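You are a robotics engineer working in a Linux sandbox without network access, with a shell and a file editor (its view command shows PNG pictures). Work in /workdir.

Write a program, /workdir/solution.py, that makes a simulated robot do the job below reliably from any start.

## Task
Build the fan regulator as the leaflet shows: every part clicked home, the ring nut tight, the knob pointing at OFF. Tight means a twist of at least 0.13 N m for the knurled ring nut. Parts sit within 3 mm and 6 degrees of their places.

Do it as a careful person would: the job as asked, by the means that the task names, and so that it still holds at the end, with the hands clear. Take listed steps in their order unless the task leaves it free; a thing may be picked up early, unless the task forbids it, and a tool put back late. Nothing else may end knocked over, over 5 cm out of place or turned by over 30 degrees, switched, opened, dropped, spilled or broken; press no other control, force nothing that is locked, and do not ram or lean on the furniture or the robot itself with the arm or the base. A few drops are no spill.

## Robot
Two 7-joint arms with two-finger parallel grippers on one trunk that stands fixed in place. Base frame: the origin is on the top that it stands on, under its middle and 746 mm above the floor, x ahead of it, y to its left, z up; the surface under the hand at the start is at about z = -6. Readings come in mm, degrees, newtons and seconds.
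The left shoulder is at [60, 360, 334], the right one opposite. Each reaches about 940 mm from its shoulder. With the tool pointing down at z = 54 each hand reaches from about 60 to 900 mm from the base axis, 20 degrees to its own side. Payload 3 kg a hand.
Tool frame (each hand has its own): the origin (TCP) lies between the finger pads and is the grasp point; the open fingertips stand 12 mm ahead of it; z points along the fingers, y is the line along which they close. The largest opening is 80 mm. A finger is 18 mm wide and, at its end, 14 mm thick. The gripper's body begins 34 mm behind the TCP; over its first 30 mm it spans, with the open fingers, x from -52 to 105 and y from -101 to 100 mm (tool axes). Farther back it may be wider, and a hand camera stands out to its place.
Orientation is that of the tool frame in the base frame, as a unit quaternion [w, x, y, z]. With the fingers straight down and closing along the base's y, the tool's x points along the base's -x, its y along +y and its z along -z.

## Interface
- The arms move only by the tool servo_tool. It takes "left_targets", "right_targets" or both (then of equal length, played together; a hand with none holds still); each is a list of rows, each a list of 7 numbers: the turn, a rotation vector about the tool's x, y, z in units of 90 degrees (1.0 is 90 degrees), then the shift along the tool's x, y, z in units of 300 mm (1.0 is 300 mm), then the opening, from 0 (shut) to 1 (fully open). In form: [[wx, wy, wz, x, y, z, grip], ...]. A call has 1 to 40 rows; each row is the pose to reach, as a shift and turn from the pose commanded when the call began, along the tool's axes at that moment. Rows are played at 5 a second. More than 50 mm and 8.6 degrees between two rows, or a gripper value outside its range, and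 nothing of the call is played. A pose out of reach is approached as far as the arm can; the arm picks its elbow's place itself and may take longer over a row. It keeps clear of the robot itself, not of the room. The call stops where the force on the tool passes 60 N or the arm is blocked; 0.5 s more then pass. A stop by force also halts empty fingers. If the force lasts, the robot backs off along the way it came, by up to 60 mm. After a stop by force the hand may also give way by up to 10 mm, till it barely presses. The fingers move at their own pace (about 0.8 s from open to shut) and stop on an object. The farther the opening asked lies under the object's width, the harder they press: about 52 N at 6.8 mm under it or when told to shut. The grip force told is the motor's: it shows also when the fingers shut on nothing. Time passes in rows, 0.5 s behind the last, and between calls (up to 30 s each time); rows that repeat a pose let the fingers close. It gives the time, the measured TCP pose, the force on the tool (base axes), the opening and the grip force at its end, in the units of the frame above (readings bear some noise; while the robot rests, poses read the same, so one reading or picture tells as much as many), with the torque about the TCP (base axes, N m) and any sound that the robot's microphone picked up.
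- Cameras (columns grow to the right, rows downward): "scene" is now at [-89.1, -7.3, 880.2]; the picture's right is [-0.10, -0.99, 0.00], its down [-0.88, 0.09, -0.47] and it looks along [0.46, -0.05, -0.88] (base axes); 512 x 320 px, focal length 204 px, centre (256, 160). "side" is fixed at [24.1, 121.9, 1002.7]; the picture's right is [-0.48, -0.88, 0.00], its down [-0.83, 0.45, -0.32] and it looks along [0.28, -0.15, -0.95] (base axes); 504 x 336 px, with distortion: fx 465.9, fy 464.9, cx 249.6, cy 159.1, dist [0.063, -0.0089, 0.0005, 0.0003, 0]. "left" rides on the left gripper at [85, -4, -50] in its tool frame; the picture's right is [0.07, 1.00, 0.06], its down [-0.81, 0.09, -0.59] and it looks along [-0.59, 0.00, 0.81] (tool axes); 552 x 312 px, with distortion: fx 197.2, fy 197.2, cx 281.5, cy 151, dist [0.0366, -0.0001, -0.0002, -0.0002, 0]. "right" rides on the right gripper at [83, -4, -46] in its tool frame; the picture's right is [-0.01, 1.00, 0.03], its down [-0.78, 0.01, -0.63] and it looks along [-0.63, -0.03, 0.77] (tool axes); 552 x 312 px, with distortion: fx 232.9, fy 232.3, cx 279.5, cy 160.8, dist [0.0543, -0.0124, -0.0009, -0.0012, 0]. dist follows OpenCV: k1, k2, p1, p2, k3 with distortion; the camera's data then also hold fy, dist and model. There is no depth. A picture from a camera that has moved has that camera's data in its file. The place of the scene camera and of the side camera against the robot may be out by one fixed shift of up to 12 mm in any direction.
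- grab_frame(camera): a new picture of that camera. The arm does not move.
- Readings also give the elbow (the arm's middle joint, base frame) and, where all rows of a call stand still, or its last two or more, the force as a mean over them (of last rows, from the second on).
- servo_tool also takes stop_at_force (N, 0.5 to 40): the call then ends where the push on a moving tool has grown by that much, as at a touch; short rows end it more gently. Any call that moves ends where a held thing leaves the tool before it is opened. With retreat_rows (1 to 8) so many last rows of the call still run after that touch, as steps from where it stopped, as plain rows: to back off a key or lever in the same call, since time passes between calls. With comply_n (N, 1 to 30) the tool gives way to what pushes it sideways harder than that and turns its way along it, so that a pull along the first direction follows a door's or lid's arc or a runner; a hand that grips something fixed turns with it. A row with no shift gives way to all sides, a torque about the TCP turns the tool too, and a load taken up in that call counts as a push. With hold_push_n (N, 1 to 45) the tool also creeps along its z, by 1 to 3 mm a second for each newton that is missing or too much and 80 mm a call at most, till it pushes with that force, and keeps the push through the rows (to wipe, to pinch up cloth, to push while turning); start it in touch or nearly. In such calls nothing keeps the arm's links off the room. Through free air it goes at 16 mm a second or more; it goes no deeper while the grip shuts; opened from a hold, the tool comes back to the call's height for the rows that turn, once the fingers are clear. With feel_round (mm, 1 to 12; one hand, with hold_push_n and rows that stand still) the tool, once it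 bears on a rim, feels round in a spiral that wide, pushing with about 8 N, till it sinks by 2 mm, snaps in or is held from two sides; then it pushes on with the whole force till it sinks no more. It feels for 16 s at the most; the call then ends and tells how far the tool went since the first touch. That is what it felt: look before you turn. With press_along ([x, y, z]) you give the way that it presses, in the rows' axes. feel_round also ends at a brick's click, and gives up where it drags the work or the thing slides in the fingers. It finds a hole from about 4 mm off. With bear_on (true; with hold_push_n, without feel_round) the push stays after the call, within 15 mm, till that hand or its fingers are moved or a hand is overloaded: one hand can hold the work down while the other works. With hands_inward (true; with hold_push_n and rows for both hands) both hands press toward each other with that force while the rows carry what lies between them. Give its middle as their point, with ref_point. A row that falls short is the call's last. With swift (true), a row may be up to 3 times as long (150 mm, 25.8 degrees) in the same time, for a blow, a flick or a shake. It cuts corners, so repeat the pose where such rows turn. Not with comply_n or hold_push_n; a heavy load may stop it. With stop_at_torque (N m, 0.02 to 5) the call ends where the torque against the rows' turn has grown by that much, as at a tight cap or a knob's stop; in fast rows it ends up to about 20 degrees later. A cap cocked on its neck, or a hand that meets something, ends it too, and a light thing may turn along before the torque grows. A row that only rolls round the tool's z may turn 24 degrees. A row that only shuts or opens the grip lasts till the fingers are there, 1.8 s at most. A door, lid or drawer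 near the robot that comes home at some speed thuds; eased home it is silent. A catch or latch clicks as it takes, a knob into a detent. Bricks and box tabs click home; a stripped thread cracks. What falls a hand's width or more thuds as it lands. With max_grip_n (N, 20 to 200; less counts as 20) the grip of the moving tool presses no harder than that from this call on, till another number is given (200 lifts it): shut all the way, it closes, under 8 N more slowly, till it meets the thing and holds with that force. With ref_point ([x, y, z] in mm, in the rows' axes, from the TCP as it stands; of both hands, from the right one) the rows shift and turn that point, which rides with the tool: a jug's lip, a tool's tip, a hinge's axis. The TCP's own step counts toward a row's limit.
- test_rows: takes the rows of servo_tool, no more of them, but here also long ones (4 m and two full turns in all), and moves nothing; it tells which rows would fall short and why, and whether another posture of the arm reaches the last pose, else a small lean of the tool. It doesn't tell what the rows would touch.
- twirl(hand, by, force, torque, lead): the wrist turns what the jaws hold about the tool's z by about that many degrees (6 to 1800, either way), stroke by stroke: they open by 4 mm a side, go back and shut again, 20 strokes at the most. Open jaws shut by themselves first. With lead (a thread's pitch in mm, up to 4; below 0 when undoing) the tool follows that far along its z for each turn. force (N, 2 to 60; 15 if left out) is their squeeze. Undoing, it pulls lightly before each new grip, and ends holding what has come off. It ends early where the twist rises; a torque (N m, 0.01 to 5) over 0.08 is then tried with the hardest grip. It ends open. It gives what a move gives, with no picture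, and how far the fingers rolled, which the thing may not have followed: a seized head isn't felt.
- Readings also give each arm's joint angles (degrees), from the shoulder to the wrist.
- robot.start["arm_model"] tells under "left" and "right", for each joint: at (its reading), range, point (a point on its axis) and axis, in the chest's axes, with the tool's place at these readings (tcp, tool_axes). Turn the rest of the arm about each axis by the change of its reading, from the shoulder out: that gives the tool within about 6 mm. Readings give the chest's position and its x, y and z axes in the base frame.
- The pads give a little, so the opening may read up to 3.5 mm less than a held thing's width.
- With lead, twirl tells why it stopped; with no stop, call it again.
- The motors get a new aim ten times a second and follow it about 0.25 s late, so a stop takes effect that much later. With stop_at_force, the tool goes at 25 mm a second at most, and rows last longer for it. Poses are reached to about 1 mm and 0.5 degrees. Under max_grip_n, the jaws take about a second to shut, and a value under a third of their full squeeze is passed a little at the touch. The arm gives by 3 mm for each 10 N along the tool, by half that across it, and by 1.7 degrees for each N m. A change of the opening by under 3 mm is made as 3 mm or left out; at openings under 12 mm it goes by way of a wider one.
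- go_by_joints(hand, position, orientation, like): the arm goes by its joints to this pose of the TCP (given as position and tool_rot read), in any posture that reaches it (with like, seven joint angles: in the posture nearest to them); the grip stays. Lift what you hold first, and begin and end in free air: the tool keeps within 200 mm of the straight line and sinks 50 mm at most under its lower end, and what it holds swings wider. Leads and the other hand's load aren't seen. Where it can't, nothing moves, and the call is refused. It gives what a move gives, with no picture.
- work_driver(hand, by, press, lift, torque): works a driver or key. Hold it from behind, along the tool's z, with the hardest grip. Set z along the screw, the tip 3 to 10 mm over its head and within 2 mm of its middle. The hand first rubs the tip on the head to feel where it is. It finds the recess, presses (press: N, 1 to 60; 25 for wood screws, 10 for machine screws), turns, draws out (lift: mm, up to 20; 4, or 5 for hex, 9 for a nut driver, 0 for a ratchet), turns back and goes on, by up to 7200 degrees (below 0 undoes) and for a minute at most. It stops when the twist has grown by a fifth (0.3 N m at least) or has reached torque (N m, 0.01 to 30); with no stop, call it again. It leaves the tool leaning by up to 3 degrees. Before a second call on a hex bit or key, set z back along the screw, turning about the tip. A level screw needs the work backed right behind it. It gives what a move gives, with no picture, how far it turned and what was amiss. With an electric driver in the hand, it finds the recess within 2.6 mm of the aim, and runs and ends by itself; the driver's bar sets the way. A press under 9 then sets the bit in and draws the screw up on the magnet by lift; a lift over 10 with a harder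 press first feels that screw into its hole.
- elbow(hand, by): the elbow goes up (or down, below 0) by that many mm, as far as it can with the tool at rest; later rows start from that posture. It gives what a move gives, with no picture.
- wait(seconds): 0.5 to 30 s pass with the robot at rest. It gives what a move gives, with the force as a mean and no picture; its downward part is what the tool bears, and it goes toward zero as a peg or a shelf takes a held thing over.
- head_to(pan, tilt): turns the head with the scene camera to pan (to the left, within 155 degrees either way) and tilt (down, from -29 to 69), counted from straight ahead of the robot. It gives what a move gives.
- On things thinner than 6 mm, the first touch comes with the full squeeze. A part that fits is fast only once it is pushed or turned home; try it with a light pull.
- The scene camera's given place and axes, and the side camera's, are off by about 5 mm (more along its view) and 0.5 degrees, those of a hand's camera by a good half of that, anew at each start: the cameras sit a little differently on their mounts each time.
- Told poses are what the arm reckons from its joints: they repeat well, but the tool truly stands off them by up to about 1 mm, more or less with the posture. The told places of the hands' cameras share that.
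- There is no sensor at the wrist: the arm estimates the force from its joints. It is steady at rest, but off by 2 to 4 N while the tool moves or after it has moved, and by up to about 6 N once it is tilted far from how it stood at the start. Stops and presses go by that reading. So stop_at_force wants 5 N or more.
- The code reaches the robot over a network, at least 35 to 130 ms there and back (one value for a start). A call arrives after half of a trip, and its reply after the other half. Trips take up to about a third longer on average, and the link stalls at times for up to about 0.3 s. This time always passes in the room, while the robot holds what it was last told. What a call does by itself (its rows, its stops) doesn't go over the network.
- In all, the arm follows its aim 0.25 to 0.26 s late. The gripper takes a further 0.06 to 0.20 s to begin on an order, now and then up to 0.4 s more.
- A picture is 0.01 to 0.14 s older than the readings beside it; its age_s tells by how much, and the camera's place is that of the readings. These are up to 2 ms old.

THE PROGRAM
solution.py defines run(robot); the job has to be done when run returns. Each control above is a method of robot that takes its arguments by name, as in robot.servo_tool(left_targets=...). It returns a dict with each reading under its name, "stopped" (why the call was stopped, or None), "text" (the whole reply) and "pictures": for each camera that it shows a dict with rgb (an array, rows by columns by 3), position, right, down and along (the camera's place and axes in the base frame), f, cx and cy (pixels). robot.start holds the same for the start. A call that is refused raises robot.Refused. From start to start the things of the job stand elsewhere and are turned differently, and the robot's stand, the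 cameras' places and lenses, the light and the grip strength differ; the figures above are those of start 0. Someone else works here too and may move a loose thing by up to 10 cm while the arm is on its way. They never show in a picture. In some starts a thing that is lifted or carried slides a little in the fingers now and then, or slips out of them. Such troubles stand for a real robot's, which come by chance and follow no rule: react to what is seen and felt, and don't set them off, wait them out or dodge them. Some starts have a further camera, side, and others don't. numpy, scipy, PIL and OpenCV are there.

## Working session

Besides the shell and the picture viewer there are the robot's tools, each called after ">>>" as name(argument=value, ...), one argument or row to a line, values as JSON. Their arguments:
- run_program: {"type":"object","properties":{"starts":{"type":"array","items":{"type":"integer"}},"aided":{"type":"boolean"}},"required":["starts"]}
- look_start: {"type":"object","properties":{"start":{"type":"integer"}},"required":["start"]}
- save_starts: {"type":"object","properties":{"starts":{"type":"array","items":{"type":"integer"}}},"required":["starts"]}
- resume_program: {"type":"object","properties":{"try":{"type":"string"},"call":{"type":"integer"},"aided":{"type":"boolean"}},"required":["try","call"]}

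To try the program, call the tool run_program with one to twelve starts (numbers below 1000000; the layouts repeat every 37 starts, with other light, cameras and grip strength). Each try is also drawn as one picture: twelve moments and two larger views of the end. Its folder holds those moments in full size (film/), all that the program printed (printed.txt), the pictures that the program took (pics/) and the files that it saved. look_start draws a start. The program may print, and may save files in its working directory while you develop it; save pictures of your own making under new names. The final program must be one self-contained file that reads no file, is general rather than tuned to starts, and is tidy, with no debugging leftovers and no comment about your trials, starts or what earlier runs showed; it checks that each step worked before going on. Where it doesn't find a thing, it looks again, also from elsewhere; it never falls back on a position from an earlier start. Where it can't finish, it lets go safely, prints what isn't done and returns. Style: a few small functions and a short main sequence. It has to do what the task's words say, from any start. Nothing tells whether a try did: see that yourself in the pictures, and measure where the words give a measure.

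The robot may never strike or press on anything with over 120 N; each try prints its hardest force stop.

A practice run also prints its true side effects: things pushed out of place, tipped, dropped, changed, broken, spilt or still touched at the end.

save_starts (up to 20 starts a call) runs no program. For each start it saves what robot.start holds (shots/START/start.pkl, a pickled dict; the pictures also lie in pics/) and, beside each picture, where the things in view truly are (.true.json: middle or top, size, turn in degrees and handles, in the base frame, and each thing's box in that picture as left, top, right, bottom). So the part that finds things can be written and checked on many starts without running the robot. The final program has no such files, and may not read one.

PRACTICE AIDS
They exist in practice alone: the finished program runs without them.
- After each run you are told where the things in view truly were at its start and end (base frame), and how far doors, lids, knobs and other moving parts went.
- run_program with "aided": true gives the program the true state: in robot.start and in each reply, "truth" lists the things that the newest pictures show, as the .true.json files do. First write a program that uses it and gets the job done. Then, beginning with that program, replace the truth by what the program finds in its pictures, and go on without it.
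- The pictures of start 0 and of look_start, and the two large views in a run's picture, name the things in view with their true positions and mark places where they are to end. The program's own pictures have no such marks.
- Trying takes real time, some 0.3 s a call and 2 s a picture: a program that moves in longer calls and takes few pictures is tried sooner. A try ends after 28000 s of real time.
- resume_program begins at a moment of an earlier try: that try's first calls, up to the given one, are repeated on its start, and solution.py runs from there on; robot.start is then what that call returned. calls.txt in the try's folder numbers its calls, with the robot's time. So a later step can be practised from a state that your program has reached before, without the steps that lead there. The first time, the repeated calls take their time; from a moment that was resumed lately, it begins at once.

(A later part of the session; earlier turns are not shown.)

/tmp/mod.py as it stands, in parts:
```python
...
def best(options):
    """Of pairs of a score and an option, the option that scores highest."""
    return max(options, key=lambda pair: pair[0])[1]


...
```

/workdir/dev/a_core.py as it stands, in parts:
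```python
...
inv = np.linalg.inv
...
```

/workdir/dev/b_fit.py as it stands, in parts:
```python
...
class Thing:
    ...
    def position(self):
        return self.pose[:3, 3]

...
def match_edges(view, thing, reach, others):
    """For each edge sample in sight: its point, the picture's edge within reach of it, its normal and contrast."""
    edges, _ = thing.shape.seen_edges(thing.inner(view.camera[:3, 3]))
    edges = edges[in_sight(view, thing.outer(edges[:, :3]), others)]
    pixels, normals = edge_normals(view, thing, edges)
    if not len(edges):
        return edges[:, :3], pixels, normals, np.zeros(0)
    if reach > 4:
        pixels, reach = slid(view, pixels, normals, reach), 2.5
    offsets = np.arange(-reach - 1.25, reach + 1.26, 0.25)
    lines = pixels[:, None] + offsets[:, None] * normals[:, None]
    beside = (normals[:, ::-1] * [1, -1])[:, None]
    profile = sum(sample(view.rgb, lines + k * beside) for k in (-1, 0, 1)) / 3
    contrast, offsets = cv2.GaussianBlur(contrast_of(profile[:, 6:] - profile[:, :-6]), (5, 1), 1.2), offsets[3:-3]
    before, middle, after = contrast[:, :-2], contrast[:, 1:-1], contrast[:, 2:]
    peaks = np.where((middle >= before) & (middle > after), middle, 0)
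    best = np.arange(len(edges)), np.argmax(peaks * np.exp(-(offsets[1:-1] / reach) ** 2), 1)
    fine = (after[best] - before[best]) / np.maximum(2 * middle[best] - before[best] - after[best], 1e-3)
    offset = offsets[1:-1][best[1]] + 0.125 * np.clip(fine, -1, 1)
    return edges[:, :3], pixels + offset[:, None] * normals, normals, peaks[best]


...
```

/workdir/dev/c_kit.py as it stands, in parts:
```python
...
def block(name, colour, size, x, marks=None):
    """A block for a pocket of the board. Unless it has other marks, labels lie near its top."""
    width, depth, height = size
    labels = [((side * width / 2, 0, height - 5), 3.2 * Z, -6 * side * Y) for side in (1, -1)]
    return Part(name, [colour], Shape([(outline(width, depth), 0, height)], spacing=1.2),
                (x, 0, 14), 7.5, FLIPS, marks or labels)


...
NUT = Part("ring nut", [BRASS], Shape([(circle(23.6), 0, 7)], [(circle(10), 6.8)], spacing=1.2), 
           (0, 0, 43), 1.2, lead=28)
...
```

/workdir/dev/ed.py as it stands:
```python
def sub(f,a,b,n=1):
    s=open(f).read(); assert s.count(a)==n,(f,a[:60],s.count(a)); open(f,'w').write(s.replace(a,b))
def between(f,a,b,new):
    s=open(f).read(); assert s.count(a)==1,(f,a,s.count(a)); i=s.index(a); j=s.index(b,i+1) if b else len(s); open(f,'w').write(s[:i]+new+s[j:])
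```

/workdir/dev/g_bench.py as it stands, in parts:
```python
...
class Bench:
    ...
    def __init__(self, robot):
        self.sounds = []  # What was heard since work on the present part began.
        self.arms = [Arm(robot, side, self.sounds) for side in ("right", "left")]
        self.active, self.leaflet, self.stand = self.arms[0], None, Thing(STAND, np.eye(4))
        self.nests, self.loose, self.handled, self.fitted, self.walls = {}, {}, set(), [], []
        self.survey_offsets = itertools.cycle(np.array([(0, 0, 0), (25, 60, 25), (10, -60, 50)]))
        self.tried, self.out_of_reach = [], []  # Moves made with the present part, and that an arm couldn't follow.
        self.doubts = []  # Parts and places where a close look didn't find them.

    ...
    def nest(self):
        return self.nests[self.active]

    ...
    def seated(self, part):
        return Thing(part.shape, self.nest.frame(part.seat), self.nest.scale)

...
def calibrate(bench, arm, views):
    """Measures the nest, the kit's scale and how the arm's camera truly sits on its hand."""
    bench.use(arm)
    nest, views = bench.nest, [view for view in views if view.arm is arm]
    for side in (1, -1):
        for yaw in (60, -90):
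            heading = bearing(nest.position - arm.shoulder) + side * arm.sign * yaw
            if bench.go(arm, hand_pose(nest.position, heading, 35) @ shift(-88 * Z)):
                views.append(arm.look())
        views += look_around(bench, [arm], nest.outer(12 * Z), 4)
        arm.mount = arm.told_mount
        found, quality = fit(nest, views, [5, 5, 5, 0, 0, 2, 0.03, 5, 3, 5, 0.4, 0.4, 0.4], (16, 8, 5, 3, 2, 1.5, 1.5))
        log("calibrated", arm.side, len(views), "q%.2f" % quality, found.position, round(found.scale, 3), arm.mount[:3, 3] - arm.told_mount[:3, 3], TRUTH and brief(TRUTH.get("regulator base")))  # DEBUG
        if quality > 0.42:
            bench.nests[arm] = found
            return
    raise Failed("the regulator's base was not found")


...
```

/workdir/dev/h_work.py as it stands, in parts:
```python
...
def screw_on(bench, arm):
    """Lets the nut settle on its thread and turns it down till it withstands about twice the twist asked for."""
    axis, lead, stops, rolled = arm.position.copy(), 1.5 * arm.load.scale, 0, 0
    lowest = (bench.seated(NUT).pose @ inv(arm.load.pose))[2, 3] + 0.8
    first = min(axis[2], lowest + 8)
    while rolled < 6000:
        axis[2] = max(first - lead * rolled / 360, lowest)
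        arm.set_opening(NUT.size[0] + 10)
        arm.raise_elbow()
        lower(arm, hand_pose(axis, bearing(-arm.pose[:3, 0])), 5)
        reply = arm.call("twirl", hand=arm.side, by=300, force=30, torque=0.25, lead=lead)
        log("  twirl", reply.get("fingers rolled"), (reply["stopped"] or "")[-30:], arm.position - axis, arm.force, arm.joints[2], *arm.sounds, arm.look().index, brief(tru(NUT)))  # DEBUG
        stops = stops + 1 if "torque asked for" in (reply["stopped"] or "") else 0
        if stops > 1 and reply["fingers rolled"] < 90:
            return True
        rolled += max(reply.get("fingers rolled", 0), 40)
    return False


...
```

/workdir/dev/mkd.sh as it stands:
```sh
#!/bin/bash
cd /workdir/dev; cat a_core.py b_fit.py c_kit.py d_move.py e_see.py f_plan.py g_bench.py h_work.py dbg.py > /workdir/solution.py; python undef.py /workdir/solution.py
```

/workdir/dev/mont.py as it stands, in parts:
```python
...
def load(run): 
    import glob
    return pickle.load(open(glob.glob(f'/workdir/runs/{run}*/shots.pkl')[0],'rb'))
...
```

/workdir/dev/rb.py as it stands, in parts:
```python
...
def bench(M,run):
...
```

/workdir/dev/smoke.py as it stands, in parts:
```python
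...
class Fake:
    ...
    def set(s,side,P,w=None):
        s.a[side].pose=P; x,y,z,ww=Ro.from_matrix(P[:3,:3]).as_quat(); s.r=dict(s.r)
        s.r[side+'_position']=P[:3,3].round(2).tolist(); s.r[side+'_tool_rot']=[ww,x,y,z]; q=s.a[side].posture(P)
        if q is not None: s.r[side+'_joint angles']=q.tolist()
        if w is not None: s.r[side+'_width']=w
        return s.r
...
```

```bash
cd /workdir/runs; for d in 047* 048* 049* 050*; do echo == $d; sed 's/\.0\([],) ]\)/\1/g; s/, /,/g' $d/log.txt; done
```

```text
== 047_start6
  start [306.9,178.4,72.3] [-1.2,1.3,-0.6] 20.3 [55,31,10,117,-11,32,7] [([310,183,43],-89,0),([309,182,63],-13,0)]   
  tw [308.8,182,67.6] [-0.5,1.4,0.5] 19.9 [80,33,-15,116,15,32,120] [([310,181,43],-90,0),([310,181,58],-141,0)] pop 130 it has come off its thread
      heard snap [308.7,182,67.5] 33.9 [-0.4,1.8,0.4]
  tw [308.7,181.2,65.9] [-1.4,1,-0.8] 31.9 [68,32,-2,117,3,31,68] [([309,181,43],-89,0),([309,181,57],-80,0)]  300 
  tw [308.2,182,66] [-0.4,0.4,1] 19.9 [81,33,-15,116,16,32,120] [([309,182,43],-90,0),([309,181,57],-140,0)] pop 60 it has come off its thread
      heard snap [308.1,181.9,65.9] 33.9 [-0.5,0.6,0.5]
  tw [307.6,182.7,66] [-1.9,1.4,-1.1] 19.8 [48,34,17,116,-18,33,-37] [([309,182,43],-89,0),([309,182,57],-139,0)]  0 it has come off its thread
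  tw [308.7,181.6,64.4] [-2.5,0.7,0.2] 31.7 [67,32,-2,117,2,31,69] [([309,182,43],-90,0),([309,182,55],-78,0)]  300 
  tw [308.6,181.2,63.4] [0.1,1.9,0.4] 31.5 [56,33,9,116,-9,32,17] [([309,181,43],-90,0),([309,181,54],-17,0)]  300 
  tw [308.6,181.4,63] [-1.1,0.9,-0.4] 19.7 [68,32,-3,117,2,30,70] [([309,181,43],-90,0),([309,181,54],-76,0)] pop 60 it has come off its thread
  tw [309.6,181.3,63.2] [-0.8,1.6,0] 31.6 [56,33,9,116,-9,32,17] [([310,181,44],-89,0),([310,181,54],-14,0)]  300 
  tw [308.1,181,60.6] [-1.1,1.5,0.7] 31.6 [84,34,-18,116,19,32,118] [([309,181,44],-90,0),([309,181,53],46,0)]  300 
  tw [308.8,181.2,59] [-0.4,1.4,1] 31.6 [67,33,-2,116,2,31,70] [([309,181,44],-89,0),([309,181,52],107,0)]  300 
  tw [308,181.3,59.5] [-0.6,1,1.1] 31.8 [60,33,6,116,-6,31,36] [([309,182,44],-90,0),([309,182,51],-75,0)]  173 the twist at the wrist ros
  tw [308.4,181.8,59.6] [0,0.2,-0.7] 31.5 [60,33,5,117,-5,30,41] [([310,182,44],-89,0),([310,182,51],-74,0)]  2 the twist at the wrist ros
== 048_start31
  start [344.7,-23.4,73.9] [-1.6,0.8,1.4] 20 [77,19,-21,141,18,22,-13] [([343,-23,44],-76,0),([344,-23,64],65,0)]   
  tw [342.7,-22.8,68.2] [-0.2,1.1,2] 32.1 [33,20,18,141,-16,22,-108] [([343,-23,44],-77,0),([343,-23,58],122,0)]  300 
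  tw [342.8,-22.1,66.7] [-1.5,0.4,0.4] 32.4 [35,20,16,141,-14,21,-50] [([342,-23,44],-77,0),([342,-23,57],-180,0)]  300 
  tw [342.6,-21.5,65.5] [-0.3,0,0.7] 32.1 [4,28,43,139,-44,27,-149] [([342,-22,44],-77,0),([342,-22,56],-121,0)]  300 
  tw [343,-21.5,64.4] [0.2,-0.3,0] 32.1 [23,22,26,140,-25,22,-103] [([343,-22,44],-76,0),([343,-22,55],-61,0)]  300 
  tw [342.4,-22.2,63.2] [0.3,0.6,1] 32.1 [30,21,20,141,-21,19,-46] [([342,-22,44],-76,0),([342,-22,53],-1,0)]  300 
  tw [342.5,-22.3,62.2] [0.2,0.1,0.5] 32.1 [2,29,45,138,-48,29,-147] [([342,-22,44],-77,0),([342,-22,52],58,0)]  300 
  tw [343.2,-22,62] [-0.9,0.2,0.9] 32.1 [33,21,18,141,-18,20,-68] [([342,-22,44],-77,0),([342,-22,52],-63,0)]  112 the twist at the wrist ros
  tw [342.6,-22.5,61.8] [-0.3,0.8,-0.5] 32.4 [33,21,18,141,-19,20,-68] [([342,-23,44],-77,0),([342,-23,52],-63,0)]  2 the twist at the wrist ros
== 049_start32
  start [331.4,-77,75.7] [-1,0.7,3.9] 20.2 [56,21,2,134,0,24,0] [([331,-77,46],77,0),([331,-77,66],-124,1)]   
  tw [330.6,-77.4,69.1] [-1.2,0.6,2.1] 32 [24,27,31,133,-30,27,-98] [([330,-77,46],77,0),([330,-77,62],-65,0)]  300 
  tw [330.8,-76.5,68.2] [-0.8,0.9,1.2] 32 [38,24,18,134,-16,25,-49] [([330,-77,46],77,0),([330,-77,60],-5,0)]  300 
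  tw [331,-76.3,67.5] [-1,0.2,3.3] 32 [9,33,45,131,-44,32,-150] [([331,-77,46],77,0),([331,-77,59],54,0)]  300 
  tw [330,-76.5,65.7] [-0.6,1.4,2.6] 32 [33,25,23,133,-23,26,-104] [([330,-77,46],77,0),([330,-77,58],114,0)]  300 
  tw [330.3,-76.5,63.9] [-0.1,0,1.2] 32 [36,25,19,134,-19,24,-47] [([330,-76,46],77,0),([330,-76,57],174,0)]  300 
  tw [331.1,-77.5,63.7] [0.5,0.9,2] 32 [9,34,45,130,-46,33,-148] [([330,-77,46],77,0),([330,-77,55],-126,0)]  300 
  tw [330.3,-76.7,62.6] [0.3,0.3,3.3] 32 [33,26,23,133,-24,25,-104] [([330,-78,46],77,0),([330,-78,54],-66,0)]  300 
  tw [331.3,-76.2,62.8] [-1.1,-0.3,2.9] 52.2 [37,25,19,133,-18,24,-52] [([330,-76,46],77,0),([330,-76,54],127,0)]  172 the twist at the wrist ros
  tw [330.4,-77.2,62.7] [-0.5,1.6,1.8] 32.4 [37,25,19,133,-19,24,-54] [([330,-77,46],78,0),([330,-77,54],127,0)]  2 the twist at the wrist ros
== 050_start36
  start [347.4,28.4,73.2] [-1.4,0.5,-0.7] 20.8 [66,14,-15,148,12,18,-10] [([347,28,43],-85,0),([347,29,64],23,180)]   
  tw [346.4,27.8,68] [-0.8,-0.8,0.7] 32.5 [27,16,19,148,-18,18,-107] [([346,28,43],-85,0),([346,28,58],80,180)]  300 
  tw [345.8,28.7,66] [-1.4,-0.1,0.3] 32.5 [29,16,17,148,-14,18,-50] [([346,29,43],-85,0),([346,29,57],139,180)]  300 
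  tw [346.4,28.3,64.8] [-1.3,0.7,-0.3] 32.5 [-2,23,43,146,-43,23,-150] [([346,28,43],-85,0),([346,28,56],-162,180)]  300 
  tw [345.2,27.8,64.1] [-1.4,0.1,-0.4] 32.2 [23,17,22,148,-22,18,-105] [([345,28,43],-85,0),([345,28,54],-102,180)]  300 
  tw [346.6,28.1,62.4] [-1,-0.2,1] 32.5 [26,17,19,148,-17,17,-49] [([346,28,43],-85,0),([346,28,53],-43,180)]  300 
  tw [346.4,28.5,61.1] [-1.1,0.2,-0.9] 32.5 [-2,24,44,145,-46,23,-148] [([346,29,43],-85,0),([346,29,52],17,180)]  300 
  tw [345.4,27.9,59.6] [-1.5,0.5,0.4] 32.5 [22,18,23,147,-23,17,-105] [([345,28,43],-85,0),([345,28,51],77,180)]  300 
  tw [346,28.5,59.5] [-1.8,-1.3,0.2] 32.5 [29,17,17,148,-19,17,-53] [([346,28,43],-85,0),([346,28,50],-91,180)]  172 the twist at the wrist ros
  tw [346.2,28,60.8] [-1.1,-1.3,-0.2] 32.2 [27,17,19,148,-20,17,-60] [([346,28,43],-85,0),([346,28,50],-89,180)]  2 the twist at the wrist ros
```

```bash
cd /workdir/dev && cat > e5.py <<'EOF'
from ed import *
sub('h_work.py','''    """Lets the nut settle on its thread and turns it down till it withstands about twice the twist asked for."""
    axis, lead, stops, rolled = arm.position.copy(), 1.5 * arm.load.scale, 0, 0
    lowest = (bench.seated(NUT).pose @ inv(arm.load.pose))[2, 3] + 0.8
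    first = min(axis[2], lowest + 8)
''','''    """Lets the nut settle on its thread and turns it down till it withstands about twice the twist asked for.

    The hand turns about the middle of the base's play, so that its wobble doesn't lever the switch out.
    """
    axis = bench.nest.position + np.clip(bench.middles[arm] - bench.nest.position, -1.5, 1.5)
    lowest = (bench.seated(NUT).pose @ inv(arm.load.pose))[2, 3] + 0.8
    first, lead, stops, rolled = min(arm.position[2], lowest + 8), 1.5 * arm.load.scale, 0, 0
''')
sub('h_work.py','''        stops = stops + 1 if "torque asked for" in (reply["stopped"] or "") else 0
''','''        if "come off" in str(reply["stopped"]):
            bench.sounds.append("pop")
        stops = stops + 1 if "torque asked for" in str(reply["stopped"]) else 0
''')
sub('g_bench.py','''            bench.nests[arm] = found
''','''            bench.nests[arm], bench.middles[arm] = found, found.position
''')
sub('g_bench.py','''        self.nests, self.loose, self.handled, self.fitted, self.walls = {}, {}, set(), [], []
''','''        self.nests, self.middles = {}, {}  # For each arm: where the base is, and where it was at first.
        self.loose, self.handled, self.fitted, self.walls = {}, set(), [], []
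''')
sub('c_kit.py','spacing=1.2), \n','spacing=1.2),\n')
sub('b_fit.py','''    best = np.arange(len(edges)), np.argmax(peaks * np.exp(-(offsets[1:-1] / reach) ** 2), 1)
    fine = (after[best] - before[best]) / np.maximum(2 * middle[best] - before[best] - after[best], 1e-3)
    offset = offsets[1:-1][best[1]] + 0.125 * np.clip(fine, -1, 1)
    return edges[:, :3], pixels + offset[:, None] * normals, normals, peaks[best]
''','''    peak = np.arange(len(edges)), np.argmax(peaks * np.exp(-(offsets[1:-1] / reach) ** 2), 1)
    fine = (after[peak] - before[peak]) / np.maximum(2 * middle[peak] - before[peak] - after[peak], 1e-3)
    offset = offsets[1:-1][peak[1]] + 0.125 * np.clip(fine, -1, 1)
    return edges[:, :3], pixels + offset[:, None] * normals, normals, peaks[peak]
''')
EOF
python e5.py && ./mkd.sh && python smoke.py 2>&1 | tail -3
```

```text
unused __getattr__
unused os
    n=int(sys.argv[1]); os.makedirs(f'/tmp/smoke_start{n}',exist_ok=True); os.chdir(f'/tmp/smoke_start{n}')
          ~~~~~~~~^^^
IndexError: list index out of range
```

>>> run_program(
  starts=[1001,1002,1003,1004,1006,1008,1010,1011,1012,1013,1014,1015],
)

```text
start 1001: the program ran to its end; ended at 1572 s after 883 calls; force stops 0; side effects: none; picture: runs/051_start1001/film.png
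truly, at the start (base frame, mm): dial plate middle [401.0, -207.0, 21.0], turned -174.0 degrees; circuit board middle [368.0, 279.0, 22.0], turned -85.0 degrees; rotary switch middle [303.0, 334.0, 20.0], turned 99.0 degrees; large capacitor middle [265.0, 149.0, 13.0], turned 51.0 degrees; medium capacitor middle [234.0, -181.0, 12.0], turned -172.0 degrees; small capacitor middle [462.0, 282.0, 0.0], turned -47.0 degrees; ceramic resistor middle [474.0, -159.0, 0.0], turned 179.0 degrees; terminal block middle [358.0, 182.0, 12.0], turned 67.0 degrees; regulator cover middle [349.0, -91.0, 24.0], turned -75.0 degrees; knurled ring nut middle [250.0, -262.0, 11.0], turned -122.0 degrees; regulator knob middle [254.0, 43.0, 16.0], turned 131.0 degrees; fan regulator leaflet middle [600.0, 127.0, 128.0], turned -90.0 degrees; regulator base middle [341.0, 70.0, 17.0], turned -88.0 degrees; regulator kit board middle [331.0, 69.0, 7.0], turned -88.0 degrees
truly, at the end (base frame, mm): dial plate middle [340.0, 70.0, 47.0], turned -87.0 degrees; circuit board middle [340.0, 70.0, 22.0], turned -88.0 degrees; rotary switch middle [340.0, 70.0, 46.0], turned -88.0 degrees; large capacitor middle [340.0, 96.0, 30.0], turned -88.0 degrees; medium capacitor middle [339.0, 113.0, 29.0], turned -88.0 degrees; small capacitor middle [341.0, 46.0, 29.0], turned -88.0 degrees; ceramic resistor middle [342.0, 34.0, 29.0], turned 92.0 degrees; terminal block middle [342.0, 21.0, 29.0], turned -88.0 degrees; regulator cover middle [340.0, 70.0, 32.0], turned -88.0 degrees; knurled ring nut middle [340.0, 70.0, 53.0], turned 95.0 degrees; regulator knob middle [340.0, 70.0, 67.0], turned -90.0 degrees

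start 1002: the program ran to its end; ended at 1749 s after 1022 calls; force stops 1, the hardest at 62 N; side effects: none; picture: runs/051_start1002/film.png
truly, at the start (base frame, mm): dial plate middle [369.0, -245.0, 20.0], turned 9.0 degrees; circuit board middle [407.0, 241.0, 21.0], turned -96.0 degrees; rotary switch middle [268.0, 202.0, 19.0], turned -10.0 degrees; large capacitor middle [246.0, 368.0, 8.0], turned 174.0 degrees; medium capacitor middle [507.0, 210.0, 0.0], turned -12.0 degrees; small capacitor middle [350.0, 276.0, 10.0], turned 64.0 degrees; ceramic resistor middle [413.0, -288.0, 11.0], turned 89.0 degrees; terminal block middle [196.0, 24.0, 0.0], turned 25.0 degrees; regulator cover middle [446.0, -89.0, 23.0], turned -77.0 degrees; knurled ring nut middle [221.0, -271.0, 10.0], turned -21.0 degrees; regulator knob middle [192.0, -128.0, 10.0], turned 102.0 degrees; fan regulator leaflet middle [615.0, 12.0, 127.0], turned -97.0 degrees; regulator base middle [352.0, 38.0, 16.0], turned -96.0 degrees; regulator kit board middle [342.0, 39.0, 7.0], turned -96.0 degrees
truly, at the end (base frame, mm): dial plate middle [353.0, 37.0, 46.0], turned -95.0 degrees; circuit board middle [353.0, 37.0, 21.0], turned -96.0 degrees; rotary switch middle [353.0, 37.0, 45.0], turned 85.0 degrees; large capacitor middle [356.0, 63.0, 30.0], turned -96.0 degrees; medium capacitor middle [358.0, 80.0, 29.0], turned 84.0 degrees; small capacitor middle [350.0, 14.0, 28.0], turned 83.0 degrees; ceramic resistor middle [349.0, 1.0, 28.0], turned 84.0 degrees; terminal block middle [347.0, -12.0, 28.0], turned 84.0 degrees; regulator cover middle [353.0, 37.0, 31.0], turned -96.0 degrees; knurled ring nut middle [353.0, 37.0, 52.0], turned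 96.0 degrees; regulator knob middle [353.0, 37.0, 66.0], turned -96.0 degrees
Looking again: the part can't be carried there.

start 1003: the program ran to its end; ended at 1770 s after 937 calls; force stops 0; side effects: none; picture: runs/051_start1003/film.png
truly, at the start (base frame, mm): dial plate middle [330.0, -228.0, 18.0], turned 159.0 degrees; circuit board middle [411.0, 231.0, 19.0], turned 98.0 degrees; rotary switch middle [272.0, 229.0, 17.0], turned 121.0 degrees; large capacitor middle [379.0, 344.0, 11.0], turned -56.0 degrees; medium capacitor middle [325.0, 236.0, 10.0], turned -47.0 degrees; small capacitor middle [275.0, 63.0, 9.0], turned -19.0 degrees; ceramic resistor middle [135.0, -121.0, -2.0], turned 166.0 degrees; terminal block middle [186.0, 105.0, -2.0], turned 152.0 degrees; regulator cover middle [355.0, -124.0, 21.0], turned 66.0 degrees; knurled ring nut middle [177.0, -321.0, -3.0], turned 21.0 degrees; regulator knob middle [182.0, 3.0, 2.0], turned -88.0 degrees; fan regulator leaflet middle [567.0, -41.0, 126.0], turned -98.0 degrees; regulator base middle [333.0, 40.0, 14.0], turned -101.0 degrees; regulator kit board middle [324.0, 42.0, 5.0], turned -101.0 degrees
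truly, at the end (base frame, mm): dial plate middle [334.0, 41.0, 43.0], turned -100.0 degrees; circuit board middle [334.0, 40.0, 19.0], turned -101.0 degrees; rotary switch middle [334.0, 40.0, 42.0], turned 79.0 degrees; large capacitor middle [339.0, 65.0, 27.0], turned -101.0 degrees; medium capacitor middle [342.0, 82.0, 26.0], turned 78.0 degrees; small capacitor middle [329.0, 18.0, 25.0], turned 78.0 degrees; ceramic resistor middle [327.0, 7.0, 26.0], turned -101.0 degrees; terminal block middle [324.0, -6.0, 26.0], turned -101.0 degrees; regulator cover middle [334.0, 40.0, 29.0], turned -101.0 degrees; knurled ring nut middle [334.0, 40.0, 49.0], turned -1.0 degrees; regulator knob middle [334.0, 40.0, 63.0], turned -100.0 degrees

start 1004: the program ran to its end; ended at 1509 s after 861 calls; force stops 0; side effects: none; picture: runs/051_start1004/film.png
truly, at the start (base frame, mm): dial plate middle [361.0, -286.0, 20.0], turned 155.0 degrees; circuit board middle [424.0, 197.0, 20.0], turned 53.0 degrees; rotary switch middle [390.0, 297.0, 19.0], turned -36.0 degrees; large capacitor middle [457.0, 287.0, 12.0], turned 128.0 degrees; medium capacitor middle [286.0, 34.0, 11.0], turned 106.0 degrees; small capacitor middle [473.0, 74.0, 10.0], turned 63.0 degrees; ceramic resistor middle [338.0, -334.0, 10.0], turned -121.0 degrees; terminal block middle [435.0, -10.0, 11.0], turned -134.0 degrees; regulator cover middle [369.0, -146.0, 23.0], turned 4.0 degrees; knurled ring nut middle [243.0, -227.0, 9.0], turned -22.0 degrees; regulator knob middle [184.0, -81.0, 3.0], turned -75.0 degrees; fan regulator leaflet middle [594.0, -31.0, 126.0], turned -95.0 degrees; regulator base middle [358.0, -4.0, 16.0], turned -98.0 degrees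; regulator kit board middle [348.0, -3.0, 6.0], turned -98.0 degrees; yellow link lead middle [207.0, -526.0, -4.0]
truly, at the end (base frame, mm): dial plate middle [359.0, -5.0, 46.0], turned -98.0 degrees; circuit board middle [359.0, -5.0, 21.0], turned -98.0 degrees; rotary switch middle [359.0, -5.0, 45.0], turned 82.0 degrees; large capacitor middle [363.0, 21.0, 29.0], turned 82.0 degrees; medium capacitor middle [365.0, 39.0, 28.0], turned 82.0 degrees; small capacitor middle [355.0, -29.0, 27.0], turned 80.0 degrees; ceramic resistor middle [353.0, -41.0, 28.0], turned -99.0 degrees; terminal block middle [351.0, -54.0, 28.0], turned -98.0 degrees; regulator cover middle [359.0, -5.0, 31.0], turned -98.0 degrees; knurled ring nut middle [359.0, -5.0, 52.0], turned 129.0 degrees; regulator knob middle [359.0, -5.0, 67.0], turned -99.0 degrees

start 1006: the program ran to its end; ended at 1714 s after 922 calls; force stops 0; side effects: none; picture: runs/051_start1006/film.png
truly, at the start (base frame, mm): dial plate middle [400.0, -202.0, 20.0], turned 156.0 degrees; circuit board middle [426.0, 257.0, 21.0], turned -88.0 degrees; rotary switch middle [298.0, 304.0, 19.0], turned -173.0 degrees; large capacitor middle [295.0, 362.0, 12.0], turned -15.0 degrees; medium capacitor middle [350.0, 202.0, 11.0], turned -107.0 degrees; small capacitor middle [253.0, 89.0, 10.0], turned 178.0 degrees; ceramic resistor middle [272.0, 27.0, 11.0], turned 8.0 degrees; terminal block middle [335.0, 157.0, 11.0], turned -174.0 degrees; regulator cover middle [455.0, -52.0, 23.0], turned -56.0 degrees; knurled ring nut middle [227.0, -261.0, 6.0], turned -18.0 degrees; regulator knob middle [238.0, -152.0, 15.0], turned 0.0 degrees; fan regulator leaflet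 middle [610.0, 2.0, 128.0], turned -92.0 degrees; regulator base middle [371.0, 60.0, 16.0], turned -94.0 degrees
truly, at the end (base frame, mm): dial plate middle [371.0, 59.0, 45.0], turned -94.0 degrees; circuit board middle [372.0, 60.0, 21.0], turned -94.0 degrees; rotary switch middle [372.0, 60.0, 44.0], turned 86.0 degrees; large capacitor middle [373.0, 85.0, 29.0], turned 87.0 degrees; medium capacitor middle [375.0, 102.0, 28.0], turned -95.0 degrees; small capacitor middle [370.0, 38.0, 27.0], turned -95.0 degrees; ceramic resistor middle [369.0, 26.0, 27.0], turned 86.0 degrees; terminal block middle [369.0, 13.0, 27.0], turned 86.0 degrees; regulator cover middle [372.0, 60.0, 30.0], turned -94.0 degrees; knurled ring nut middle [372.0, 60.0, 51.0], turned 169.0 degrees; regulator knob middle [372.0, 60.0, 64.0], turned -94.0 degrees

start 1008: the program ran to its end; ended at 2186 s after 1233 calls; force stops 1, the hardest at 62 N; side effects: none; picture: runs/051_start1008/film.png
truly, at the start (base frame, mm): dial plate middle [388.0, -193.0, 20.0], turned -148.0 degrees; circuit board middle [413.0, 289.0, 21.0], turned 93.0 degrees; rotary switch middle [280.0, 339.0, 19.0], turned -106.0 degrees; large capacitor middle [436.0, 375.0, 12.0], turned -75.0 degrees; medium capacitor middle [291.0, -230.0, 11.0], turned -105.0 degrees; small capacitor middle [371.0, 206.0, 10.0], turned 142.0 degrees; ceramic resistor middle [359.0, -273.0, -1.0], turned 145.0 degrees; terminal block middle [304.0, 228.0, 11.0], turned 118.0 degrees; regulator cover middle [434.0, -42.0, 23.0], turned -92.0 degrees; knurled ring nut middle [252.0, -175.0, 10.0], turned 173.0 degrees; regulator knob middle [255.0, 36.0, 15.0], turned 41.0 degrees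; fan regulator leaflet middle [582.0, 28.0, 127.0], turned -94.0 degrees; regulator base middle [361.0, 89.0, 16.0], turned -94.0 degrees; regulator kit board middle [351.0, 90.0, 6.0], turned -94.0 degrees; yellow link lead middle [223.0, -459.0, -3.0]; yellow link plug middle [181.0, -399.0, -1.0], turned 50.0 degrees
truly, at the end (base frame, mm): dial plate middle [356.0, 87.0, 46.0], turned -91.0 degrees; circuit board middle [356.0, 87.0, 21.0], turned -93.0 degrees; rotary switch middle [356.0, 87.0, 44.0], turned 86.0 degrees; large capacitor middle [357.0, 113.0, 29.0], turned -93.0 degrees; medium capacitor middle [358.0, 130.0, 28.0], turned -93.0 degrees; small capacitor middle [355.0, 63.0, 27.0], turned -93.0 degrees; ceramic resistor middle [354.0, 51.0, 27.0], turned -93.0 degrees; terminal block middle [353.0, 38.0, 27.0], turned 87.0 degrees; regulator cover middle [356.0, 87.0, 31.0], turned -93.0 degrees; knurled ring nut middle [356.0, 87.0, 52.0], turned 177.0 degrees; regulator knob middle [356.0, 87.0, 66.0], turned -94.0 degrees
Looking again: the small capacitor is not where it seemed to be.
Looking again: the arm was stopped on its way.
Looking again: the ceramic resistor is not where it seemed to be.

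start 1010: the program ran to its end; ended at 1573 s after 890 calls; force stops 0; side effects: none; picture: runs/051_start1010/film.png
truly, at the start (base frame, mm): dial plate middle [363.0, -270.0, 23.0], turned 167.0 degrees; circuit board middle [414.0, 219.0, 24.0], turned 72.0 degrees; rotary switch middle [429.0, 316.0, 22.0], turned -64.0 degrees; large capacitor middle [267.0, -1.0, 15.0], turned -88.0 degrees; medium capacitor middle [318.0, 197.0, 14.0], turned -100.0 degrees; small capacitor middle [276.0, -290.0, 14.0], turned 31.0 degrees; ceramic resistor middle [437.0, -303.0, 2.0], turned -109.0 degrees; terminal block middle [441.0, 12.0, 14.0], turned -56.0 degrees; regulator cover middle [361.0, -135.0, 27.0], turned -86.0 degrees; knurled ring nut middle [190.0, -234.0, 13.0], turned -44.0 degrees; regulator knob middle [226.0, -115.0, 18.0], turned -152.0 degrees; fan regulator leaflet middle [590.0, -24.0, 130.0], turned -100.0 degrees; regulator base middle [347.0, 16.0, 19.0], turned -98.0 degrees; regulator kit board middle [338.0, 17.0, 10.0], turned -98.0 degrees
truly, at the end (base frame, mm): dial plate middle [348.0, 17.0, 50.0], turned -97.0 degrees; circuit board middle [348.0, 16.0, 24.0], turned -98.0 degrees; rotary switch middle [348.0, 16.0, 49.0], turned -98.0 degrees; large capacitor middle [351.0, 43.0, 33.0], turned 83.0 degrees; medium capacitor middle [354.0, 60.0, 32.0], turned -98.0 degrees; small capacitor middle [345.0, -7.0, 31.0], turned -98.0 degrees; ceramic resistor middle [343.0, -19.0, 31.0], turned -98.0 degrees; terminal block middle [341.0, -33.0, 31.0], turned 83.0 degrees; regulator cover middle [348.0, 16.0, 35.0], turned -98.0 degrees; knurled ring nut middle [348.0, 16.0, 56.0], turned 166.0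 degrees; regulator knob middle [348.0, 16.0, 70.0], turned -99.0 degrees

start 1011: the program ran to its end; ended at 2654 s after 2254 calls; force stops 2, the hardest at 70 N; side effects: none; picture: runs/051_start1011/film.png
truly, at the start (base frame, mm): dial plate middle [327.0, -276.0, 17.0], turned -169.0 degrees; circuit board middle [430.0, 210.0, 18.0], turned -119.0 degrees; rotary switch middle [400.0, 339.0, 16.0], turned 123.0 degrees; large capacitor middle [348.0, 277.0, 9.0], turned 146.0 degrees; medium capacitor middle [352.0, 146.0, 8.0], turned -66.0 degrees; small capacitor middle [255.0, -108.0, 7.0], turned -79.0 degrees; ceramic resistor middle [251.0, -61.0, 8.0], turned 2.0 degrees; terminal block middle [249.0, -316.0, 8.0], turned -114.0 degrees; regulator cover middle [337.0, -144.0, 20.0], turned -131.0 degrees; knurled ring nut middle [206.0, -256.0, 7.0], turned 172.0 degrees; regulator knob middle [166.0, -127.0, 7.0], turned -135.0 degrees; fan regulator leaflet middle [585.0, -100.0, 124.0], turned -103.0 degrees; regulator base middle [345.0, 9.0, 13.0], turned -103.0 degrees; regulator kit board middle [335.0, 11.0, 3.0], turned -103.0 degrees
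truly, at the end (base frame, mm): dial plate middle [327.0, -276.0, 17.0], turned -169.0 degrees; circuit board middle [343.0, 24.0, 25.0], turned 76.0 degrees; rotary switch middle [345.0, 22.0, 49.0], turned 76.0 degrees; large capacitor middle [348.0, 277.0, 9.0], turned 146.0 degrees; medium capacitor middle [352.0, 146.0, 8.0], turned -67.0 degrees; small capacitor middle [251.0, 103.0, 11.0], turned 90.0 degrees; ceramic resistor middle [252.0, -61.0, 8.0], turned 1.0 degrees; terminal block middle [249.0, -316.0, 8.0], turned -114.0 degrees; regulator cover middle [337.0, -144.0, 20.0], turned -131.0 degrees; knurled ring nut middle [206.0, -256.0, 7.0], turned 172.0 degrees; regulator knob middle [165.0, -127.0, 6.0], turned -134.0 degrees
Looking again: the hand met something on its way down.
Looking again: the rotary switch is not where it seemed to be.
Looking again: the rotary switch is not where it seemed to be.
Looking again: the rotary switch is not where it seemed to be.
Looking again: the hand met something on its way down.
Looking again: the small capacitor does not go into its seat.
Looking again: the small capacitor does not go into its seat.
Looking again: the small capacitor does not go into its seat.
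Looking again: the small capacitor does not go into its seat.
Looking again: the small capacitor does not go into its seat.
Looking again: the small capacitor is not where it seemed to be.
Looking again: the small capacitor does not go into its seat.
Looking again: the small capacitor does not go into its seat.
Looking again: the small capacitor does not go into its seat.
Stopped: the small capacitor could not be fitted. Not fitted: small capacitor, medium capacitor, large capacitor, terminal block, ceramic resistor, cover, dial plate, ring nut, knob

start 1012: the program ran to its end; ended at 1714 s after 982 calls; force stops 0; side effects: none; picture: runs/051_start1012/film.png
truly, at the start (base frame, mm): dial plate middle [405.0, -231.0, 22.0], turned -6.0 degrees; circuit board middle [342.0, 227.0, 23.0], turned 108.0 degrees; rotary switch middle [387.0, 260.0, 21.0], turned -174.0 degrees; large capacitor middle [192.0, 375.0, 4.0], turned 51.0 degrees; medium capacitor middle [430.0, 24.0, 14.0], turned 9.0 degrees; small capacitor middle [371.0, 150.0, 13.0], turned 50.0 degrees; ceramic resistor middle [173.0, -13.0, 2.0], turned 174.0 degrees; terminal block middle [349.0, -348.0, 3.0], turned 53.0 degrees; regulator cover middle [402.0, -112.0, 25.0], turned 103.0 degrees; knurled ring nut middle [299.0, -366.0, 2.0], turned -80.0 degrees; regulator knob middle [231.0, -196.0, 18.0], turned -1.0 degrees; fan regulator leaflet middle [580.0, 7.0, 131.0], turned -79.0 degrees
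truly, at the end (base frame, mm): dial plate middle [326.0, 25.0, 48.0], turned -83.0 degrees; circuit board middle [326.0, 24.0, 23.0], turned -83.0 degrees; rotary switch middle [326.0, 24.0, 46.0], turned 97.0 degrees; large capacitor middle [323.0, 49.0, 31.0], turned 97.0 degrees; medium capacitor middle [321.0, 66.0, 30.0], turned -82.0 degrees; small capacitor middle [329.0, 2.0, 29.0], turned -83.0 degrees; ceramic resistor middle [331.0, -9.0, 30.0], turned 97.0 degrees; terminal block middle [332.0, -22.0, 30.0], turned 97.0 degrees; regulator cover middle [326.0, 24.0, 33.0], turned -83.0 degrees; knurled ring nut middle [326.0, 24.0, 53.0], turned -60.0 degrees; regulator knob middle [326.0, 24.0, 67.0], turned -84.0 degrees
Looking again: the hand holds 0 mm instead of 14 mm.

start 1013: the program ran to its end; ended at 1609 s after 929 calls; force stops 0; side effects: none; picture: runs/051_start1013/film.png
truly, at the start (base frame, mm): dial plate middle [363.0, -208.0, 19.0], turned 167.0 degrees; circuit board middle [389.0, 277.0, 20.0], turned 95.0 degrees; rotary switch middle [261.0, 144.0, 18.0], turned 81.0 degrees; large capacitor middle [317.0, 368.0, 11.0], turned -27.0 degrees; medium capacitor middle [442.0, 100.0, 10.0], turned -28.0 degrees; small capacitor middle [255.0, -48.0, 9.0], turned -114.0 degrees; ceramic resistor middle [264.0, 72.0, 9.0], turned -18.0 degrees; terminal block middle [321.0, 165.0, 10.0], turned -8.0 degrees; regulator cover middle [375.0, -98.0, 22.0], turned 94.0 degrees; knurled ring nut middle [251.0, -243.0, 9.0], turned -54.0 degrees; regulator knob middle [220.0, 21.0, 14.0], turned 133.0 degrees; fan regulator leaflet middle [584.0, 93.0, 126.0], turned -90.0 degrees; regulator base middle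 [331.0, 73.0, 15.0], turned -94.0 degrees; regulator kit board middle [321.0, 74.0, 5.0], turned -94.0 degrees
truly, at the end (base frame, mm): dial plate middle [331.0, 73.0, 45.0], turned -94.0 degrees; circuit board middle [332.0, 73.0, 20.0], turned -94.0 degrees; rotary switch middle [332.0, 73.0, 44.0], turned -94.0 degrees; large capacitor middle [333.0, 99.0, 28.0], turned -94.0 degrees; medium capacitor middle [334.0, 117.0, 27.0], turned 86.0 degrees; small capacitor middle [330.0, 49.0, 26.0], turned -93.0 degrees; ceramic resistor middle [329.0, 37.0, 27.0], turned -94.0 degrees; terminal block middle [328.0, 24.0, 27.0], turned -93.0 degrees; regulator cover middle [332.0, 73.0, 30.0], turned -94.0 degrees; knurled ring nut middle [332.0, 73.0, 51.0], turned -126.0 degrees; regulator knob middle [332.0, 73.0, 65.0], turned -92.0 degrees

start 1014: the program ran to its end; ended at 1782 s after 945 calls; force stops 0; side effects: none; picture: runs/051_start1014/film.png
truly, at the start (base frame, mm): dial plate middle [358.0, -283.0, 18.0], turned 4.0 degrees; circuit board middle [435.0, 181.0, 19.0], turned -88.0 degrees; rotary switch middle [410.0, 331.0, 6.0], turned 0.0 degrees; large capacitor middle [419.0, 277.0, 10.0], turned 139.0 degrees; medium capacitor middle [486.0, -60.0, 4.0], turned -32.0 degrees; small capacitor middle [502.0, 31.0, -3.0], turned -4.0 degrees; ceramic resistor middle [284.0, 43.0, 9.0], turned -153.0 degrees; terminal block middle [263.0, -104.0, 10.0], turned 135.0 degrees; regulator cover middle [341.0, -163.0, 21.0], turned 38.0 degrees; knurled ring nut middle [184.0, -350.0, -3.0], turned -6.0 degrees; regulator knob middle [231.0, -116.0, 13.0], turned 81.0 degrees; fan regulator leaflet middle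 [622.0, -44.0, 126.0], turned -102.0 degrees
truly, at the end (base frame, mm): dial plate middle [364.0, -15.0, 43.0], turned -101.0 degrees; circuit board middle [365.0, -15.0, 19.0], turned -101.0 degrees; rotary switch middle [365.0, -15.0, 42.0], turned -100.0 degrees; large capacitor middle [370.0, 10.0, 27.0], turned -101.0 degrees; medium capacitor middle [373.0, 26.0, 26.0], turned 79.0 degrees; small capacitor middle [360.0, -37.0, 25.0], turned -101.0 degrees; ceramic resistor middle [358.0, -49.0, 26.0], turned -101.0 degrees; terminal block middle [356.0, -61.0, 26.0], turned 79.0 degrees; regulator cover middle [365.0, -15.0, 29.0], turned -101.0 degrees; knurled ring nut middle [365.0, -15.0, 49.0], turned 161.0 degrees; regulator knob middle [365.0, -15.0, 63.0], turned -103.0 degrees

start 1015: the program ran to its end; ended at 1716 s after 897 calls; force stops 0; side effects: none; picture: runs/051_start1015/film.png
truly, at the start (base frame, mm): dial plate middle [342.0, -216.0, 21.0], turned 169.0 degrees; circuit board middle [414.0, 256.0, 22.0], turned -117.0 degrees; rotary switch middle [183.0, 87.0, 9.0], turned -56.0 degrees; large capacitor middle [272.0, 116.0, 14.0], turned -177.0 degrees; medium capacitor middle [397.0, 169.0, 13.0], turned -90.0 degrees; small capacitor middle [324.0, 172.0, 12.0], turned -135.0 degrees; ceramic resistor middle [295.0, -329.0, 1.0], turned 130.0 degrees; terminal block middle [144.0, -121.0, 1.0], turned -54.0 degrees; regulator cover middle [317.0, -106.0, 24.0], turned 86.0 degrees; knurled ring nut middle [151.0, -260.0, 0.0], turned 36.0 degrees; regulator knob middle [251.0, -52.0, 16.0], turned -80.0 degrees; fan regulator leaflet middle [595.0, 57.0, 129.0], turned -101.0 degrees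; regulator base middle [340.0, 62.0, 17.0], turned -99.0 degrees; regulator kit board middle [330.0, 64.0, 8.0], turned -99.0 degrees
truly, at the end (base frame, mm): dial plate middle [341.0, 63.0, 47.0], turned -100.0 degrees; circuit board middle [341.0, 63.0, 22.0], turned -100.0 degrees; rotary switch middle [341.0, 63.0, 46.0], turned 80.0 degrees; large capacitor middle [345.0, 88.0, 30.0], turned -100.0 degrees; medium capacitor middle [348.0, 105.0, 29.0], turned 80.0 degrees; small capacitor middle [337.0, 41.0, 29.0], turned 81.0 degrees; ceramic resistor middle [335.0, 29.0, 29.0], turned -100.0 degrees; terminal block middle [333.0, 16.0, 29.0], turned 80.0 degrees; regulator cover middle [341.0, 63.0, 32.0], turned -100.0 degrees; knurled ring nut middle [341.0, 63.0, 53.0], turned -167.0 degrees; regulator knob middle [341.0, 63.0, 67.0], turned -100.0 degrees
```

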